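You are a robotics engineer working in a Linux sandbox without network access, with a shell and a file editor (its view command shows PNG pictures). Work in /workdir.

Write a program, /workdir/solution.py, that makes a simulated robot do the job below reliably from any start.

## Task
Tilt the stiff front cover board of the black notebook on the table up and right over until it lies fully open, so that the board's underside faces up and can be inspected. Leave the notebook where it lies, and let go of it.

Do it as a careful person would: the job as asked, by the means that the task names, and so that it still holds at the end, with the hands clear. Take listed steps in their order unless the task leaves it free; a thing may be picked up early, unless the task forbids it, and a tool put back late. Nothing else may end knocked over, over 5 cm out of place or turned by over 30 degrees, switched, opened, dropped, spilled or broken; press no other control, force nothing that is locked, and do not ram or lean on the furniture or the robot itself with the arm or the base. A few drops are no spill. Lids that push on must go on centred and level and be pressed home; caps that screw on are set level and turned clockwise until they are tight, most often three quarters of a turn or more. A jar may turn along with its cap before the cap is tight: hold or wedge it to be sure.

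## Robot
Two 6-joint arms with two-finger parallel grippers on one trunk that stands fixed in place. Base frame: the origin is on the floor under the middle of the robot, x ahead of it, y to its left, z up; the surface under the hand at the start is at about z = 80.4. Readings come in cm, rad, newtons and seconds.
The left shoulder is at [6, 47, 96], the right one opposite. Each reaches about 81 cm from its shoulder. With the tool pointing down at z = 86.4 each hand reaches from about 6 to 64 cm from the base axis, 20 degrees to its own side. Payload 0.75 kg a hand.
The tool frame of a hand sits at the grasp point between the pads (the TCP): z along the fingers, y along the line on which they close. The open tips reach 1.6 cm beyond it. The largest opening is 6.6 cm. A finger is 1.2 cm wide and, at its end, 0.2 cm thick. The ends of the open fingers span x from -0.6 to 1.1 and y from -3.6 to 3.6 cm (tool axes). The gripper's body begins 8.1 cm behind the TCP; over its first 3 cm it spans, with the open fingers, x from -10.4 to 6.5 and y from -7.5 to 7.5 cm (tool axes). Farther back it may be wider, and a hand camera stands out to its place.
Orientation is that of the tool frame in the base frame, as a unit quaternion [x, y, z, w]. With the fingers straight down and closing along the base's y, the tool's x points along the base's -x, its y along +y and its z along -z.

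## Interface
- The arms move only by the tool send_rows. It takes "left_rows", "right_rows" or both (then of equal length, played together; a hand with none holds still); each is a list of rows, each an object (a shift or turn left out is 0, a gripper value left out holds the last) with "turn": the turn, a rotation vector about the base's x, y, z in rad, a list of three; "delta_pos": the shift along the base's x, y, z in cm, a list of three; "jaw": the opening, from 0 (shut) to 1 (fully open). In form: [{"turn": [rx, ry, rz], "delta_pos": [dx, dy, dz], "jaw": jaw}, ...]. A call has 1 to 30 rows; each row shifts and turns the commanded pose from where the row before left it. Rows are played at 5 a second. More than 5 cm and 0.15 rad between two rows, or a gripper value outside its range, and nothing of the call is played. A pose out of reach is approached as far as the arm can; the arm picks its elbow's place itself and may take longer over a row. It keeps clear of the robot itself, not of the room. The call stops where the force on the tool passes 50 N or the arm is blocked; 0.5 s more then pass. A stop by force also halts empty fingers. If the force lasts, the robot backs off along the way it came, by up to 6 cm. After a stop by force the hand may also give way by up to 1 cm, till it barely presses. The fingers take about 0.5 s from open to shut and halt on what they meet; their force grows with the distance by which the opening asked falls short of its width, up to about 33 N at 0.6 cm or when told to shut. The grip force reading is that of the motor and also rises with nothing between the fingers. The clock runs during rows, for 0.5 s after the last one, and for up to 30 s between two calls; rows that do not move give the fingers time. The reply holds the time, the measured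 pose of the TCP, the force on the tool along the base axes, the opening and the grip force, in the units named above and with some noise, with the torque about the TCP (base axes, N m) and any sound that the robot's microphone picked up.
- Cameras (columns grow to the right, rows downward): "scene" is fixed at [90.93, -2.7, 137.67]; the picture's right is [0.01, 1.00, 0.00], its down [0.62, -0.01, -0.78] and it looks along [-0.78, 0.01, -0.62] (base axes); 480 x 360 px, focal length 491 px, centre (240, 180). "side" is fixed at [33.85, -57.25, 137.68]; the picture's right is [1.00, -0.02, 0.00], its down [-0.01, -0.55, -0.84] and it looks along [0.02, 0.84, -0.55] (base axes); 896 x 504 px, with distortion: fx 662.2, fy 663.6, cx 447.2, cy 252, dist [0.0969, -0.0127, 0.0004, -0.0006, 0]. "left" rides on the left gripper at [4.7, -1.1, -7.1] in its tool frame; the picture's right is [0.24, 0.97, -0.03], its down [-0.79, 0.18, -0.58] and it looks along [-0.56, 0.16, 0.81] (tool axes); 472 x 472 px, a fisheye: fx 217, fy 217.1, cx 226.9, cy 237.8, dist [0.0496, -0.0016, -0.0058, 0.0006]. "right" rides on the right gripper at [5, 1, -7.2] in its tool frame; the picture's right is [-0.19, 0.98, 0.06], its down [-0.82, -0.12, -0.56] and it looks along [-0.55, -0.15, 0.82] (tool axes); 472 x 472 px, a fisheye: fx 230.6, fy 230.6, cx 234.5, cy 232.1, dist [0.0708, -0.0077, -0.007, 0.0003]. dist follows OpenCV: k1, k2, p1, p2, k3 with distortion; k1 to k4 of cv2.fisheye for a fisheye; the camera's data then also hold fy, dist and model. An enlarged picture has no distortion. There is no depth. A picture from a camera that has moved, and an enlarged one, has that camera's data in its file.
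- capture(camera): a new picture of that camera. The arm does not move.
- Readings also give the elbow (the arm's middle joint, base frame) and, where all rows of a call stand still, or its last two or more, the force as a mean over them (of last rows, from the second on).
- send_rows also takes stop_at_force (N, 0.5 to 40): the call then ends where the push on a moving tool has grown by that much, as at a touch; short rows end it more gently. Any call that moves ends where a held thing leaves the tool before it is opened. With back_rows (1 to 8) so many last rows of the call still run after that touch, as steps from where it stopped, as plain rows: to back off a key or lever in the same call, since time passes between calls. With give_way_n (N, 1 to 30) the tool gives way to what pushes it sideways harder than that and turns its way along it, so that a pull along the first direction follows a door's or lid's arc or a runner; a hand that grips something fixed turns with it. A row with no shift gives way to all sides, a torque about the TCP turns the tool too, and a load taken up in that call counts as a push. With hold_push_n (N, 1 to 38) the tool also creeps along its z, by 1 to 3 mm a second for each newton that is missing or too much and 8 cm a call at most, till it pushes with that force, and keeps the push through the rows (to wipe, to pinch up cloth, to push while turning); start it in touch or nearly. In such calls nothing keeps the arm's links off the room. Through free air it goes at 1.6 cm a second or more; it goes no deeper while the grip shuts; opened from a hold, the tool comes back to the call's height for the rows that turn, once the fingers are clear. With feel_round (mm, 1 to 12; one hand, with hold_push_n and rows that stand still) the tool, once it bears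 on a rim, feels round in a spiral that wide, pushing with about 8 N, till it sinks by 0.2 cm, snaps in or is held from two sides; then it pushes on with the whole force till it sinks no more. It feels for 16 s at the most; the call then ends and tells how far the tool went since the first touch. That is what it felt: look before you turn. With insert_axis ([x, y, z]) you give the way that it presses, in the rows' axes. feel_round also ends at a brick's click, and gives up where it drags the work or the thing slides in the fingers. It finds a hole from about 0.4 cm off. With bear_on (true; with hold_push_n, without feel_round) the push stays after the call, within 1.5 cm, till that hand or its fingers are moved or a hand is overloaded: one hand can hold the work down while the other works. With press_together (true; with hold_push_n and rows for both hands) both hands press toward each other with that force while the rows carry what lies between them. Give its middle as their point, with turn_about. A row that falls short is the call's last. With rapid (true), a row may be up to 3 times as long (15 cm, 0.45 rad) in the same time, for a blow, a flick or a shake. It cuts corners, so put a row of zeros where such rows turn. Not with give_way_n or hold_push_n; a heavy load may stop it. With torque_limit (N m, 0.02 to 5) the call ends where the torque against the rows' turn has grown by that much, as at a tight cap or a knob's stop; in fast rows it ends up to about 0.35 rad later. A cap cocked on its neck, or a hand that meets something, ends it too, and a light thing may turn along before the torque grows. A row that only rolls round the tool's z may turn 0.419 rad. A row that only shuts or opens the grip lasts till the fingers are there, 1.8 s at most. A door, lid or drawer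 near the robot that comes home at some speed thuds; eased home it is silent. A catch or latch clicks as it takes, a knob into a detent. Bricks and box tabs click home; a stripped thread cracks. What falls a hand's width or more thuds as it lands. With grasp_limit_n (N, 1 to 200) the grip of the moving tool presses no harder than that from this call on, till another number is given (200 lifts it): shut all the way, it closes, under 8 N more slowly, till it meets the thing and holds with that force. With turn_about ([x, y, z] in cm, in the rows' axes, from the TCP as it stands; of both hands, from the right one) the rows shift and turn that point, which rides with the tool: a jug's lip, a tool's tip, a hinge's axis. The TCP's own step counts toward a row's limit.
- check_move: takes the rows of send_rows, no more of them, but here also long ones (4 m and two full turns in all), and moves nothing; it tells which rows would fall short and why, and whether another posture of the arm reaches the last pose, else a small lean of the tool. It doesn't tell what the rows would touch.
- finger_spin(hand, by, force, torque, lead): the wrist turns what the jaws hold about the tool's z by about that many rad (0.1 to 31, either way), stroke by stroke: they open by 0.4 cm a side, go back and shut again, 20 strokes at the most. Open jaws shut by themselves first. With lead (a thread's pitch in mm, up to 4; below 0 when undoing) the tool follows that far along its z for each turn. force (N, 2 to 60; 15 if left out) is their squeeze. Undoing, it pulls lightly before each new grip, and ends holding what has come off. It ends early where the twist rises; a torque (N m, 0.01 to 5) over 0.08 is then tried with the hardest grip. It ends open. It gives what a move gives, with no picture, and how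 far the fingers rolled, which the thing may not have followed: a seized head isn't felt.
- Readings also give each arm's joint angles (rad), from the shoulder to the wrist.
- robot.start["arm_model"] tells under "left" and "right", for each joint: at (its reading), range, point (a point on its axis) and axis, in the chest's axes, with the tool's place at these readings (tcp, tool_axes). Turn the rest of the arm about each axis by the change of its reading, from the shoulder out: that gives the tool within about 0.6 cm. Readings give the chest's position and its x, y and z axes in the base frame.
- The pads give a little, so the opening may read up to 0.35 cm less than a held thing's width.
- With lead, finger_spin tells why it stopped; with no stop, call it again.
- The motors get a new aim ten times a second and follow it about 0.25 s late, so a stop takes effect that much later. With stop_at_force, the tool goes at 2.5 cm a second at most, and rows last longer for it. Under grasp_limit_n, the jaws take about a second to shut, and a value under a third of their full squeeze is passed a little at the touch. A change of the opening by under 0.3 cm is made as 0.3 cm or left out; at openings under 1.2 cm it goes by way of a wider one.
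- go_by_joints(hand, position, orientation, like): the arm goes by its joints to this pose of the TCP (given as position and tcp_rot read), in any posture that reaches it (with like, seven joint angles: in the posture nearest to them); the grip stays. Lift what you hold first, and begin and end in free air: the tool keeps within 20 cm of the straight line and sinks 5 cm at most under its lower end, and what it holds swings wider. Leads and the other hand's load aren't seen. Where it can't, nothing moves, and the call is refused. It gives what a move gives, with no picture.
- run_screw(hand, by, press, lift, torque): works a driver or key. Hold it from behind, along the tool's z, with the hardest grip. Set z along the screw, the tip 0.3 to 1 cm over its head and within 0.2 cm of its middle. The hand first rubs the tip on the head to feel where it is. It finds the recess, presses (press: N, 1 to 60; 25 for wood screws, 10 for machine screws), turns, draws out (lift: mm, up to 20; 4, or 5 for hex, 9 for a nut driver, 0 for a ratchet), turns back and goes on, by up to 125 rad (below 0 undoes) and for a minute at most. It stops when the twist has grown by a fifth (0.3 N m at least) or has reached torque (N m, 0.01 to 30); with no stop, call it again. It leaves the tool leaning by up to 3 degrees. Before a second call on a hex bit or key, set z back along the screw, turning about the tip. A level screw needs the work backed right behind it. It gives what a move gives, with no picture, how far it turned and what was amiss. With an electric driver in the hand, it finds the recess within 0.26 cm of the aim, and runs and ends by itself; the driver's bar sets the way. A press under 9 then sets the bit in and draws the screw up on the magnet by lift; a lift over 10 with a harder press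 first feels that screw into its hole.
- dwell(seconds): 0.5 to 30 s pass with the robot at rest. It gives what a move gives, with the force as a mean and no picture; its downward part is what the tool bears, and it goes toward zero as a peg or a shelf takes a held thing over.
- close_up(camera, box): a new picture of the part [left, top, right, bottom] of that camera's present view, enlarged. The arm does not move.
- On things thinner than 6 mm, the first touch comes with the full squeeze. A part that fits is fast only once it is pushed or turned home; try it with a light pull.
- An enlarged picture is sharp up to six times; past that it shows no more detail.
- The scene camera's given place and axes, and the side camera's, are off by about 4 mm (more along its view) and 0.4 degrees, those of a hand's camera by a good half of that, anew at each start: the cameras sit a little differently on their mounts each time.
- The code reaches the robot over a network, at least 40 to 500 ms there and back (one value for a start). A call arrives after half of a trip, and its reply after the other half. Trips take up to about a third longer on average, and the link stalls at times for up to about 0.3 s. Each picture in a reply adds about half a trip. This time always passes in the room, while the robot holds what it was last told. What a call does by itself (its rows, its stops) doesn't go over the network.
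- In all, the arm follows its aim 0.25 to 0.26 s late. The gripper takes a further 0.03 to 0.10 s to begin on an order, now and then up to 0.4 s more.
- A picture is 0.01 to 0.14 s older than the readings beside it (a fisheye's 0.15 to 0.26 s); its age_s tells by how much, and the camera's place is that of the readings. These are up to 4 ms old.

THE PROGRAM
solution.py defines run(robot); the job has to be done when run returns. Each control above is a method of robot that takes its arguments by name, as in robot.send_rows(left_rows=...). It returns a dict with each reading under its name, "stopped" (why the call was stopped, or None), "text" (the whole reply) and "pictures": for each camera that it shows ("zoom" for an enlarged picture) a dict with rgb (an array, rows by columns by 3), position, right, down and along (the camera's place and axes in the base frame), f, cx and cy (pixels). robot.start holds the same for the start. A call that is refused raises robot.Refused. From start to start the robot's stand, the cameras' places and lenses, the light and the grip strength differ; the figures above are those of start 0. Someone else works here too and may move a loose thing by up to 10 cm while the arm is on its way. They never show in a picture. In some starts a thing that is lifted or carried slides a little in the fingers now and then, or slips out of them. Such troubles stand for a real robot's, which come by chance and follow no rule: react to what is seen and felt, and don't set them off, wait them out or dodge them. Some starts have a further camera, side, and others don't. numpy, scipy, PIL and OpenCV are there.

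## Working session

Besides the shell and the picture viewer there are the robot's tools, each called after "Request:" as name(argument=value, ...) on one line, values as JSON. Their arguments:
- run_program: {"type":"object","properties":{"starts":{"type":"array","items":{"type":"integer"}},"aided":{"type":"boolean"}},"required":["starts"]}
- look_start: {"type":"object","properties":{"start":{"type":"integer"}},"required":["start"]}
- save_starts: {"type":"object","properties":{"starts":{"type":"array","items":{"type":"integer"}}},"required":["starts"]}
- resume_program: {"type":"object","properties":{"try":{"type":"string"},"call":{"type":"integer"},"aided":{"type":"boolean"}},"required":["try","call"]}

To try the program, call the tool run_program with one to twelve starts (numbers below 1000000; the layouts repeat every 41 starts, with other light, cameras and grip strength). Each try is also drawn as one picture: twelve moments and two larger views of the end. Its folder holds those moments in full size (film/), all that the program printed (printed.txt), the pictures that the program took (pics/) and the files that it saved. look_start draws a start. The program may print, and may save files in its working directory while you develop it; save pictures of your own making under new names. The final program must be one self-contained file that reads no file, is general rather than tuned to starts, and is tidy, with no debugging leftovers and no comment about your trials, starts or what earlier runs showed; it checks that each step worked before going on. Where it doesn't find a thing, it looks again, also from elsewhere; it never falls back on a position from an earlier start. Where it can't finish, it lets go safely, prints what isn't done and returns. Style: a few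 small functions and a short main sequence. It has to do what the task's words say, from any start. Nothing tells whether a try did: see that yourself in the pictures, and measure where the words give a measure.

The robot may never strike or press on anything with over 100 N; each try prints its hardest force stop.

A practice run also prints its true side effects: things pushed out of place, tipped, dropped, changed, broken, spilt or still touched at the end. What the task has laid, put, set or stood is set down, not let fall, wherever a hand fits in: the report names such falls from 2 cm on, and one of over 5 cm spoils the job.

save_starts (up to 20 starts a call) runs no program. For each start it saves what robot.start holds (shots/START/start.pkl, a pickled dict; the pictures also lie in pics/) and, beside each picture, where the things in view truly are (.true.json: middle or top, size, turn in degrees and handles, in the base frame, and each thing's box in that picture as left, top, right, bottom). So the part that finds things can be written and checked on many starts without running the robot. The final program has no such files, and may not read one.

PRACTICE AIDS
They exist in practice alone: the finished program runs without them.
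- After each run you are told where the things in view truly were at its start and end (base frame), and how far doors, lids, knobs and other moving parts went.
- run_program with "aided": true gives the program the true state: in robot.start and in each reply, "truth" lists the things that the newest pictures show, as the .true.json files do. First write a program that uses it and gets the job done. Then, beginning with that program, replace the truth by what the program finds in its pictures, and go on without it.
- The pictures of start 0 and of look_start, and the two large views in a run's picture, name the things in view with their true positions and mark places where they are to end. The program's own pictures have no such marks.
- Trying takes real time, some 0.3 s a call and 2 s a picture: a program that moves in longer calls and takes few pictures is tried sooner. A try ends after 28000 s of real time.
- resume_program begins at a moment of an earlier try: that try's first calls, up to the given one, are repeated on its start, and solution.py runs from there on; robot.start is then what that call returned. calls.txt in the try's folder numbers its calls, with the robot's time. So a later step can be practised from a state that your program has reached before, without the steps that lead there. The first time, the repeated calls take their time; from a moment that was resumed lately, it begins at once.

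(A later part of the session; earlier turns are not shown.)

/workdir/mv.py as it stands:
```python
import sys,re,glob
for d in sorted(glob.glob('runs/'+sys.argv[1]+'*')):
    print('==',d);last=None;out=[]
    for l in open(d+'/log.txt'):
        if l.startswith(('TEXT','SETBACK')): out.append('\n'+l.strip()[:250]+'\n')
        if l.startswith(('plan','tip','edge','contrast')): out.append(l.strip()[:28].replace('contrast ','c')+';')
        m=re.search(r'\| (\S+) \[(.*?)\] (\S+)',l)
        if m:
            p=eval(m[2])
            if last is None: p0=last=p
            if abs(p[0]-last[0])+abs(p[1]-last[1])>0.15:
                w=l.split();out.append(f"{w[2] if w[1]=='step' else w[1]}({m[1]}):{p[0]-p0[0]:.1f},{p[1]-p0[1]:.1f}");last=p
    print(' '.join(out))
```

Request:
run_program(starts=[2,9,22,3,4,5,6,8,10,12,13,1], aided=true)

```text
start 2: the program ran to its end; ended at 141 s after 99 calls; force stops 0; side effects: none; picture: runs/014_start2/film.png
truly, at the start (base frame, cm): notebook cover middle [40.4, 67.4, 77.7], turned to -0.0 degrees (shut 0.0, open 180.0); jewelry box lid middle [56.4, 37.2, 83.0], turned to -0.0 degrees (shut 0.0, open 102.0); jewelry box middle [56.4, 37.2, 79.3], turned 65.0 degrees; notebook middle [40.4, 67.4, 77.0], turned -179.0 degrees
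truly, at the end (base frame, cm): notebook cover middle [56.5, 65.4, 77.5], turned to 179.9 degrees (shut 0.0, open 180.0); jewelry box lid middle [56.4, 37.2, 83.0], turned to -0.0 degrees (shut 0.0, open 102.0); jewelry box middle [56.4, 37.2, 79.3], turned 65.0 degrees
truly, parts that move: notebook cover turns from 0 (shut) to 180 (open) degrees: -0 at the start, -0 to 179.9 on the way, 179.9 at the end; jewelry box lid turns from 0 (shut) to 102 (open) degrees: -0 at the start, -0 to -0 on the way, -0 at the end; right table drawer slides from 0 (shut) to 320 (open) mm: 0 at the start, 0 to 0 on the way, 0 at the end
The cover lies fully open.

start 9: the program ran to its end; ended at 115 s after 103 calls; force stops 0; side effects: none; picture: runs/014_start9/film.png
truly, at the start (base frame, cm): notebook cover middle [41.8, -8.3, 83.1], turned to -0.0 degrees (shut 0.0, open 180.0); notebook middle [41.8, -8.3, 82.4], turned 174.0 degrees; red bangle middle [66.1, 10.2, 82.5], turned 84.0 degrees; jewelry box lid middle [54.9, -40.0, 89.0], turned to -0.0 degrees (shut 0.0, open 102.0); jewelry box middle [54.9, -40.0, 85.0], turned 50.0 degrees
truly, at the end (base frame, cm): notebook cover middle [56.8, -11.3, 82.9], turned to 179.3 degrees (shut 0.0, open 180.0); jewelry box lid middle [54.9, -40.0, 89.0], turned to -0.0 degrees (shut 0.0, open 102.0); notebook middle [41.1, -9.6, 82.4], turned 174.0 degrees; jewelry box middle [54.9, -40.0, 85.0], turned 50.0 degrees
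truly, parts that move: notebook cover turns from 0 (shut) to 180 (open) degrees: -0 at the start, -0 to 179.3 on the way, 179.3 at the end; jewelry box lid turns from 0 (shut) to 102 (open) degrees: -0 at the start, -0 to -0 on the way, -0 at the end
The cover lies fully open.

start 22: the program ran to its end; ended at 105 s after 93 calls; force stops 0; side effects: none; picture: runs/014_start22/film.png
truly, at the start (base frame, cm): notebook cover middle [43.4, -1.3, 85.7], turned to -0.0 degrees (shut 0.0, open 180.0); notebook middle [43.4, -1.3, 85.0], turned 174.0 degrees; jewelry box lid middle [57.2, -35.1, 91.6], turned to -0.0 degrees (shut 0.0, open 102.0); jewelry box middle [57.2, -35.1, 87.6], turned 97.0 degrees; red bangle middle [68.0, 17.6, 85.0], turned 84.0 degrees
truly, at the end (base frame, cm): notebook cover middle [60.5, -4.3, 85.5], turned to 179.7 degrees (shut 0.0, open 180.0); jewelry box lid middle [57.2, -35.1, 91.6], turned to -0.0 degrees (shut 0.0, open 102.0); jewelry box middle [57.2, -35.1, 87.6], turned 97.0 degrees; notebook middle [43.3, -2.1, 85.0], turned 173.0 degrees
truly, parts that move: notebook cover turns from 0 (shut) to 180 (open) degrees: -0 at the start, -0 to 179.7 on the way, 179.7 at the end; jewelry box lid turns from 0 (shut) to 102 (open) degrees: -0 at the start, -0 to -0 on the way, -0 at the end
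The cover lies fully open.

start 3: the program ran to its end; ended at 118 s after 88 calls; force stops 0; side effects: none; picture: runs/014_start3/film.png
truly, at the start (base frame, cm): notebook cover middle [35.5, -5.0, 77.1], turned to -0.0 degrees (shut 0.0, open 180.0); jewelry box lid middle [56.3, -38.7, 82.5], turned to -0.0 degrees (shut 0.0, open 102.0); notebook middle [35.5, -5.0, 76.5], turned -178.0 degrees; jewelry box middle [56.3, -38.7, 78.9], turned 98.0 degrees; red bangle middle [55.0, 15.2, 76.5], turned 92.0 degrees; gray sock middle [73.5, -3.7, 76.7], its own corners (two of the hem, then the upper outer ends) [[88.2, -15.7, 77.1], [76.8, 3.8, 76.7], [56.1, 3.5, 76.8], [56.5, -3.5, 77.0]], the middle of its top edge [79.2, -6.2, 76.2], 100% lying open
truly, at the end (base frame, cm): notebook cover middle [50.9, -4.9, 77.0], turned to 179.8 degrees (shut 0.0, open 180.0); jewelry box lid middle [56.3, -38.7, 82.5], turned to -0.0 degrees (shut 0.0, open 102.0); jewelry box middle [56.3, -38.7, 78.9], turned 98.0 degrees; notebook middle [35.6, -5.4, 76.5], turned -178.0 degrees; red bangle middle [55.0, 15.2, 76.5], turned 92.0 degrees
truly, parts that move: notebook cover turns from 0 (shut) to 180 (open) degrees: -0 at the start, -0 to 179.8 on the way, 179.8 at the end; jewelry box lid turns from 0 (shut) to 102 (open) degrees: -0 at the start, -0 to -0 on the way, -0 at the end
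The cover lies fully open.

start 4: the program ran to its end; ended at 110 s after 91 calls; force stops 0; side effects: none; picture: runs/014_start4/film.png
truly, at the start (base frame, cm): notebook cover middle [38.8, 3.9, 83.2], turned to -0.0 degrees (shut 0.0, open 180.0); notebook middle [38.8, 3.9, 82.5], turned 178.0 degrees; jewelry box lid middle [53.7, -29.6, 89.0], turned to -0.0 degrees (shut 0.0, open 102.0); jewelry box middle [53.7, -29.6, 85.1], turned 89.0 degrees; right table drawer middle [40.2, 1.8, 70.5], slid to 5.09 (shut 0.0, open 34.3); red bangle middle [61.2, 24.0, 82.6], turned 88.0 degrees
truly, at the end (base frame, cm): notebook cover middle [55.2, 2.3, 83.1], turned to 179.7 degrees (shut 0.0, open 180.0); jewelry box lid middle [53.7, -29.6, 89.0], turned to -0.0 degrees (shut 0.0, open 102.0); jewelry box middle [53.7, -29.6, 85.1], turned 89.0 degrees; notebook middle [39.0, 3.2, 82.5], turned 177.0 degrees; red bangle middle [61.2, 24.0, 82.6], turned 88.0 degrees
truly, parts that move: notebook cover turns from 0 (shut) to 180 (open) degrees: -0 at the start, -0 to 179.7 on the way, 179.7 at the end; jewelry box lid turns from 0 (shut) to 102 (open) degrees: -0 at the start, -0 to -0 on the way, -0 at the end; right table drawer slides from 0 (shut) to 343 (open) mm: 50.9 at the start, 50.9 to 50.9 on the way, 50.9 at the end
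The cover lies fully open.

start 5: the program ran to its end; ended at 88 s after 83 calls; force stops 0; side effects: none; picture: runs/014_start5/film.png
truly, at the start (base frame, cm): notebook cover middle [42.6, 5.7, 83.1], turned to -0.0 degrees (shut 0.0, open 180.0); notebook middle [42.6, 5.7, 82.4], turned -175.0 degrees; jewelry box lid middle [61.8, -26.3, 89.0], turned to -0.0 degrees (shut 0.0, open 102.0); right table drawer middle [49.4, 4.2, 70.4], slid to -0.0 (shut 0.0, open 34.6); jewelry box middle [61.8, -26.3, 85.1], turned 64.0 degrees
truly, at the end (base frame, cm): notebook cover middle [57.8, 6.5, 83.0], turned to 179.2 degrees (shut 0.0, open 180.0); jewelry box lid middle [61.8, -26.3, 89.0], turned to -0.0 degrees (shut 0.0, open 102.0); notebook middle [42.8, 5.3, 82.4], turned -175.0 degrees; jewelry box middle [61.8, -26.3, 85.1], turned 64.0 degrees; red bangle middle [62.7, 28.6, 82.5], turned 95.0 degrees
truly, parts that move: notebook cover turns from 0 (shut) to 180 (open) degrees: -0 at the start, -0 to 179.2 on the way, 179.2 at the end; jewelry box lid turns from 0 (shut) to 102 (open) degrees: -0 at the start, -0 to -0 on the way, -0 at the end; right table drawer slides from 0 (shut) to 346 (open) mm: -0 at the start, -0 to -0 on the way, -0 at the end
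Not done: the cover is not laid fully open, as the left arm was held up.

start 6: the program ran to its end; ended at 92 s after 91 calls; force stops 0; side effects: none; picture: runs/014_start6/film.png
truly, at the start (base frame, cm): notebook cover middle [40.1, -0.4, 80.9], turned to -0.0 degrees (shut 0.0, open 180.0); notebook middle [40.1, -0.4, 80.3], turned 179.0 degrees; red bangle middle [62.2, 19.6, 80.4], turned 89.0 degrees; jewelry box lid middle [55.6, -38.1, 86.7], turned to -0.0 degrees (shut 0.0, open 102.0); jewelry box middle [55.6, -38.1, 82.8], turned 102.0 degrees
truly, at the end (base frame, cm): notebook cover middle [55.2, -1.3, 80.8], turned to 179.3 degrees (shut 0.0, open 180.0); jewelry box lid middle [55.6, -38.1, 86.7], turned to -0.0 degrees (shut 0.0, open 102.0); jewelry box middle [55.6, -38.1, 82.8], turned 102.0 degrees; notebook middle [40.1, -0.9, 80.3], turned 179.0 degrees; red bangle middle [62.2, 19.6, 80.4], turned 89.0 degrees
truly, parts that move: notebook cover turns from 0 (shut) to 180 (open) degrees: -0 at the start, -0 to 179.3 on the way, 179.3 at the end; jewelry box lid turns from 0 (shut) to 102 (open) degrees: -0 at the start, -0 to -0 on the way, -0 at the end
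The cover lies fully open.

start 8: the program ran to its end; ended at 189 s after 160 calls; force stops 0; side effects: none; picture: runs/014_start8/film.png
truly, at the start (base frame, cm): notebook cover middle [43.0, 5.7, 81.5], turned to -0.0 degrees (shut 0.0, open 180.0); notebook middle [43.0, 5.7, 80.8], turned 173.0 degrees; jewelry box lid middle [54.4, -31.9, 87.3], turned to -0.0 degrees (shut 0.0, open 102.0); jewelry box middle [54.4, -31.9, 83.3], turned 106.0 degrees; right table drawer middle [45.5, 3.3, 68.8], slid to 3.82 (shut 0.0, open 34.3); red bangle middle [67.2, 23.7, 80.8], turned 83.0 degrees
truly, at the end (base frame, cm): notebook cover middle [60.5, -0.9, 81.3], turned to 179.9 degrees (shut 0.0, open 180.0); jewelry box lid middle [54.4, -31.9, 87.3], turned to -0.0 degrees (shut 0.0, open 102.0); jewelry box middle [54.4, -31.9, 83.3], turned 106.0 degrees; notebook middle [43.8, 2.4, 80.8], turned 169.0 degrees
truly, parts that move: notebook cover turns from 0 (shut) to 180 (open) degrees: -0 at the start, -0 to 179.9 on the way, 179.9 at the end; jewelry box lid turns from 0 (shut) to 102 (open) degrees: -0 at the start, -0 to -0 on the way, -0 at the end; right table drawer slides from 0 (shut) to 343 (open) mm: 38.2 at the start, 38.2 to 38.2 on the way, 38.2 at the end
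Setback: the cover did not come along with the fingers.
The cover lies fully open.

start 10: the program ran to its end; ended at 108 s after 93 calls; force stops 0; side effects: none; picture: runs/014_start10/film.png
truly, at the start (base frame, cm): notebook cover middle [37.3, 3.5, 85.4], turned to -0.0 degrees (shut 0.0, open 180.0); notebook middle [37.3, 3.5, 84.7], turned 179.0 degrees; jewelry box lid middle [58.7, -28.9, 91.5], turned to -0.0 degrees (shut 0.0, open 102.0); red bangle middle [60.3, 24.8, 84.8], turned 89.0 degrees; jewelry box middle [58.7, -28.9, 87.4], turned 89.0 degrees
truly, at the end (base frame, cm): notebook cover middle [53.8, 1.3, 85.3], turned to 179.3 degrees (shut 0.0, open 180.0); jewelry box lid middle [58.7, -28.9, 91.5], turned to -0.0 degrees (shut 0.0, open 102.0); jewelry box middle [58.7, -28.9, 87.4], turned 89.0 degrees; red bangle middle [60.3, 24.8, 84.8], turned 89.0 degrees; notebook middle [37.8, 1.9, 84.7], turned 178.0 degrees
truly, parts that move: notebook cover turns from 0 (shut) to 180 (open) degrees: -0 at the start, -0 to 179.3 on the way, 179.3 at the end; jewelry box lid turns from 0 (shut) to 102 (open) degrees: -0 at the start, -0 to -0 on the way, -0 at the end
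The cover lies fully open.

start 12: the program ran to its end; ended at 81 s after 85 calls; force stops 0; side effects: none; picture: runs/014_start12/film.png
truly, at the start (base frame, cm): notebook cover middle [35.1, 2.0, 74.0], turned to -0.0 degrees (shut 0.0, open 180.0); jewelry box lid middle [51.3, -25.1, 79.1], turned to -0.0 degrees (shut 0.0, open 102.0); jewelry box middle [51.3, -25.1, 75.7], turned 129.0 degrees; notebook middle [35.1, 2.0, 73.4], turned -179.0 degrees; red bangle middle [54.1, 20.7, 73.5], turned 91.0 degrees; right table drawer middle [40.9, 0.2, 62.7], slid to 0.0 (shut 0.0, open 30.4)
truly, at the end (base frame, cm): notebook cover middle [49.6, 1.8, 73.9], turned to 179.7 degrees (shut 0.0, open 180.0); jewelry box lid middle [51.3, -25.1, 79.1], turned to -0.0 degrees (shut 0.0, open 102.0); jewelry box middle [51.3, -25.1, 75.7], turned 129.0 degrees; red bangle middle [54.1, 20.7, 73.5], turned 91.0 degrees
truly, parts that move: notebook cover turns from 0 (shut) to 180 (open) degrees: -0 at the start, -0 to 179.7 on the way, 179.7 at the end; jewelry box lid turns from 0 (shut) to 102 (open) degrees: -0 at the start, -0 to -0 on the way, -0 at the end; right table drawer slides from 0 (shut) to 304 (open) mm: 0 at the start, 0 to 0 on the way, 0 at the end
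The cover lies fully open.

start 13: the program ran to its end; ended at 111 s after 91 calls; force stops 0; side effects: none; picture: runs/014_start13/film.png
truly, at the start (base frame, cm): notebook cover middle [31.7, -4.0, 73.9], turned to -0.0 degrees (shut 0.0, open 180.0); jewelry box lid middle [46.3, -31.7, 79.2], turned to -0.0 degrees (shut 0.0, open 102.0); jewelry box middle [46.4, -31.7, 75.7], turned 108.0 degrees; notebook middle [31.7, -4.0, 73.3], turned 175.0 degrees; red bangle middle [52.7, 13.0, 73.4], turned 85.0 degrees; gray sock middle [68.0, -7.2, 73.6], its own corners (two of the hem, then the upper outer ends) [[80.6, -20.4, 73.9], [72.0, -0.5, 73.6], [52.4, 1.7, 73.7], [51.8, -5.0, 73.9]], the middle of its top edge [73.2, -10.3, 73.1], 100% lying open; jeans middle [80.7, -35.9, 73.7], its own corners (two of the hem, then the upper outer ends) [[58.8, -23.1, 73.0], [58.7, -24.2, 73.7], [58.2, -30.9, 74.3], [59.4, -30.0, 74.3]], the middle of its top edge [58.2, -47.7, 74.2], 31% lying open
truly, at the end (base frame, cm): notebook cover middle [45.7, -8.3, 73.8], turned to 179.5 degrees (shut 0.0, open 180.0); jewelry box lid middle [46.3, -31.7, 79.2], turned to -0.0 degrees (shut 0.0, open 102.0); jewelry box middle [46.4, -31.7, 75.7], turned 108.0 degrees; notebook middle [32.3, -5.9, 73.3], turned 170.0 degrees; red bangle middle [52.7, 13.0, 73.4], turned 85.0 degrees
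truly, parts that move: notebook cover turns from 0 (shut) to 180 (open) degrees: -0 at the start, -0 to 179.5 on the way, 179.5 at the end; jewelry box lid turns from 0 (shut) to 102 (open) degrees: -0 at the start, -0 to -0 on the way, -0 at the end
The cover lies fully open.

start 1: the program ran to its end; ended at 313 s after 288 calls; force stops 0; side effects: none; picture: runs/014_start1/film.png
truly, at the start (base frame, cm): notebook cover middle [31.5, -0.1, 73.1], turned to -0.0 degrees (shut 0.0, open 180.0); notebook middle [31.5, -0.1, 72.5], turned -173.0 degrees; red bangle middle [48.8, 20.6, 72.6], turned 97.0 degrees; jewelry box lid middle [52.5, -30.9, 78.3], turned to -0.0 degrees (shut 0.0, open 102.0); jewelry box middle [52.6, -30.9, 74.8], turned 82.0 degrees; gray sock middle [67.8, 3.8, 72.8], its own corners (two of the hem, then the upper outer ends) [[82.7, -6.7, 73.1], [70.4, 11.2, 72.8], [50.7, 9.4, 72.8], [51.5, 2.8, 73.1]], the middle of its top edge [73.4, 1.8, 72.3], 100% lying open
truly, at the end (base frame, cm): notebook cover middle [33.0, -4.6, 73.1], turned to -0.0 degrees (shut 0.0, open 180.0); jewelry box lid middle [52.5, -30.9, 78.3], turned to -0.0 degrees (shut 0.0, open 102.0); jewelry box middle [52.6, -30.9, 74.8], turned 82.0 degrees; red bangle middle [48.8, 20.6, 72.6], turned 97.0 degrees; notebook middle [33.0, -4.6, 72.5], turned -170.0 degrees
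truly, parts that move: notebook cover turns from 0 (shut) to 180 (open) degrees: -0 at the start, -0 to 13.5 on the way, -0 at the end; jewelry box lid turns from 0 (shut) to 102 (open) degrees: -0 at the start, -0 to -0 on the way, -0 at the end
Setback: the cover did not come along with the fingers.
Setback: the cover did not come along with the fingers.
Setback: the cover did not come along with the fingers.
Setback: the cover did not come along with the fingers.
Setback: the cover did not come along with the fingers.
Not done: the cover still lies shut.
```

```bash
cd /workdir && python3 mv.py 014
```

```text
== runs/014_start1
plan left 1 0.35 0 [0.7  0.7; tip [ 0.17 -0.16  0.45]; edge -0.04; deg0(-0.0):0.0,-0.3 deg7(5.7):0.0,-0.5 deg10(7.3):0.1,-0.6 deg15(12.1):0.2,-0.8 c48 1.16; 
SETBACK the cover did not come along with the fingers
 plan left 1 0.36 0 [0.7  0.7; tip [ 0.17 -0.15  0.51]; edge -0.06; bes-0.35,0.7(-0.0):0.2,-1.0 deg7(-0.0):0.4,-1.2 c48 1.14; 
SETBACK the cover did not come along with the fingers
 plan left 1 0.36 0 [0.7  0.7; tip [ 0.12 -0.11  0.54]; edge -0.06; bes-0.35,0.7(-0.0):0.4,-1.5 deg10(7.5):0.7,-2.0 deg15(11.8):0.8,-2.2 c48 1.21; 
SETBACK the cover did not come along with the fingers
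 plan left 1 0.36 0 [0.7  0.7; tip [ 0.14 -0.13  0.54]; edge -0.06; bes0.05,0.7(-0.0):0.8,-2.4 bes-0.35,0.7(-0.0):0.9,-2.7 deg7(3.6):0.9,-2.9 deg10(7.8):1.0,-3.0 deg15(13.5):1.1,-3.2 c48 1.22; 
SETBACK the cover did not come along with the fingers
 plan left 1 0.36 0 [0.7  0.7; tip [ 0.15 -0.14  0.48]; edge -0.06; bes-0.35,0.7(-0.0):1.1,-3.5 deg7(3.2):1.2,-3.7 deg10(8.1):1.3,-3.9 deg15(12.9):1.4,-4.1 c48 1.24; 
SETBACK the cover did not come along with the fingers

== runs/014_start10
plan left 1 0.26 0 [0.7  0.7; tip [ 0.07 -0.06 -0.03]; edge 0.0; deg0(-0.0):0.0,-0.2 deg10(7.7):0.1,-0.6 deg15(13.0):0.1,-0.8 deg32(29.3):0.2,-1.0 c48 5.76; deg56(54.2):0.2,-1.2 deg64(64.3):0.3,-1.3 deg136(146.1):0.3,-1.5 deg152(162.5):0.4,-1.7 deg160(171.6):0.5,-1.8 c160 4.88; c180 2.95; c180 0.0; c180 0.0; c180 4.38;
== runs/014_start12
plan left 1 0.31 0 [0.7  0.7; tip [ 0.27 -0.23  0.04]; edge -0.06; deg4(0.1):0.0,-0.2 c48 5.57; deg152(150.8):0.1,-0.4 c160 4.6; c180 3.7; c180 3.03; c180 4.6; c180 3.92;
== runs/014_start13
plan left 1 0.31 0 [0.7  0.7; tip [ 0.31 -0.35  0.06]; edge 0.0; deg10(8.5):0.0,-0.2 deg48(44.0):0.1,-0.3 c48 5.41; deg72(62.9):0.1,-0.5 deg80(64.5):0.4,-1.4 deg88(72.0):0.5,-1.6 deg104(75.7):0.5,-2.2 deg112(76.5):0.5,-2.5 c160 4.59; c180 2.96; c180 2.78; c180 2.73; c180 4.34;
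== runs/014_start2
plan left 1 0.96 0 [0.71 0.7; tip [ 0.07 -0.07 -0.09]; edge -0.02; deg2(1.8):0.0,-0.2 c48 5.33; deg128(131.1):-0.1,-0.5 deg136(139.9):0.0,-0.9 deg144(152.5):0.1,-1.4 deg152(159.3):0.2,-1.6 c160 4.53; deg166(179.9):0.3,-1.7 c180 3.3; c180 0.0; c180 0.0; c180 4.29;
== runs/014_start22
plan left 1 0.94 0 [0.7  0.7; tip [ 0.09 -0.08 -0.35]; edge -0.02; deg7(4.5):0.0,-0.2 c48 5.21; deg136(132.2):-0.1,-0.5 deg144(142.4):-0.1,-0.7 c160 4.05; shift(176.6):-0.1,-0.9 c180 3.47; c180 0.0; c180 0.0; c180 3.41;
== runs/014_start3
plan left 1 0.31 0 [0.7  0.7; tip [ 0.18 -0.16  0.37]; edge -0.02; c48 4.75; deg56(54.8):0.0,-0.2 deg152(148.9):0.1,-0.3 c160 4.34; shift(171.9):0.1,-0.5 c180 2.98; c180 3.04; c180 4.47; c180 3.69;
== runs/014_start4
plan left 1 0.25 0 [0.7  0.7; tip [ 0.06 -0.06  0.32]; edge -0.04; deg2(-0.0):0.0,-0.2 deg15(14.2):0.0,-0.4 c48 5.36; deg144(142.1):0.1,-0.7 c160 4.52; deg166(167.8):0.1,-0.9 shift(172.7):0.2,-1.0 c180 3.12; c180 0.0; c180 0.0; c180 3.6;
== runs/014_start5
plan left 1 0.25 0 [0.7  0.7; tip [-0.17  0.17  0.37]; edge 0.0; deg4(2.3):0.0,-0.3 c48 5.89; deg152(159.3):0.1,-0.4 c160 4.58; 
TEXT None ['left hand out of reach, approached as far as the arm can: row 16 (row 16: joint 6 at its end (1 is at the shoulder); short by 1.9 cm and 0.087 rad)', "left joints allow a turn about the tool's z of: [6.109, 0.0]"]
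 
SETBACK the left arm was held up

== runs/014_start6
plan left 1 0.26 0 [0.7  0.7; tip [ 0.25 -0.22  0.36]; edge -0.06; deg0(-0.0):0.0,-0.2 deg4(-0.0):-0.1,-0.3 c48 5.34; deg64(60.9):0.0,-0.4 deg152(147.8):-0.1,-0.5 c160 4.22; c180 3.02; c180 0.0; c180 4.1; c180 4.26;
== runs/014_start8
plan left 1 0.38 0 [0.7  0.7; tip [ 0.1  -0.11 -0.11]; edge -0.02; deg7(4.6):0.1,-0.3 deg10(9.5):0.1,-0.5 deg15(14.6):0.2,-0.7 deg26(24.4):0.1,-0.9 deg32(2.1):0.2,-1.0 c48 1.19; 
SETBACK the cover did not come along with the fingers
 plan left 1 0.5 0 [0.7  0.7 ; tip [ 0.18 -0.19 -0.2 ]; edge -0.02; deg4(1.5):0.3,-1.3 deg7(6.3):0.4,-1.6 deg15(12.8):0.3,-1.7 deg26(23.9):0.4,-1.9 deg40(36.3):0.4,-2.1 c48 4.51; deg56(50.1):0.4,-2.3 deg64(54.3):0.6,-2.8 deg72(60.5):0.7,-3.0 deg80(66.0):0.8,-3.2 deg112(82.0):0.8,-3.6 deg120(87.1):0.8,-3.9 deg136(179.9):0.7,-4.0 c160 4.01; c180 3.27; c180 0.0; c180 0.0; c180 3.82;
== runs/014_start9
plan left 1 1.36 0 [0.7  0.7; tip [ 0.34 -0.36 -0.13]; edge -0.04; deg2(1.6):-0.1,-0.2 deg7(5.4):0.0,-0.3 c48 5.34; deg56(52.7):0.0,-0.5 deg144(136.2):-0.1,-0.8 deg152(152.6):-0.2,-0.9 c160 4.62; deg166(166.2):-0.6,-1.1 shift(174.2):-0.7,-1.2 shift(170.0):-0.6,-1.3 c180 4.15; c180 3.62; c180 0.0; c180 3.1;
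```

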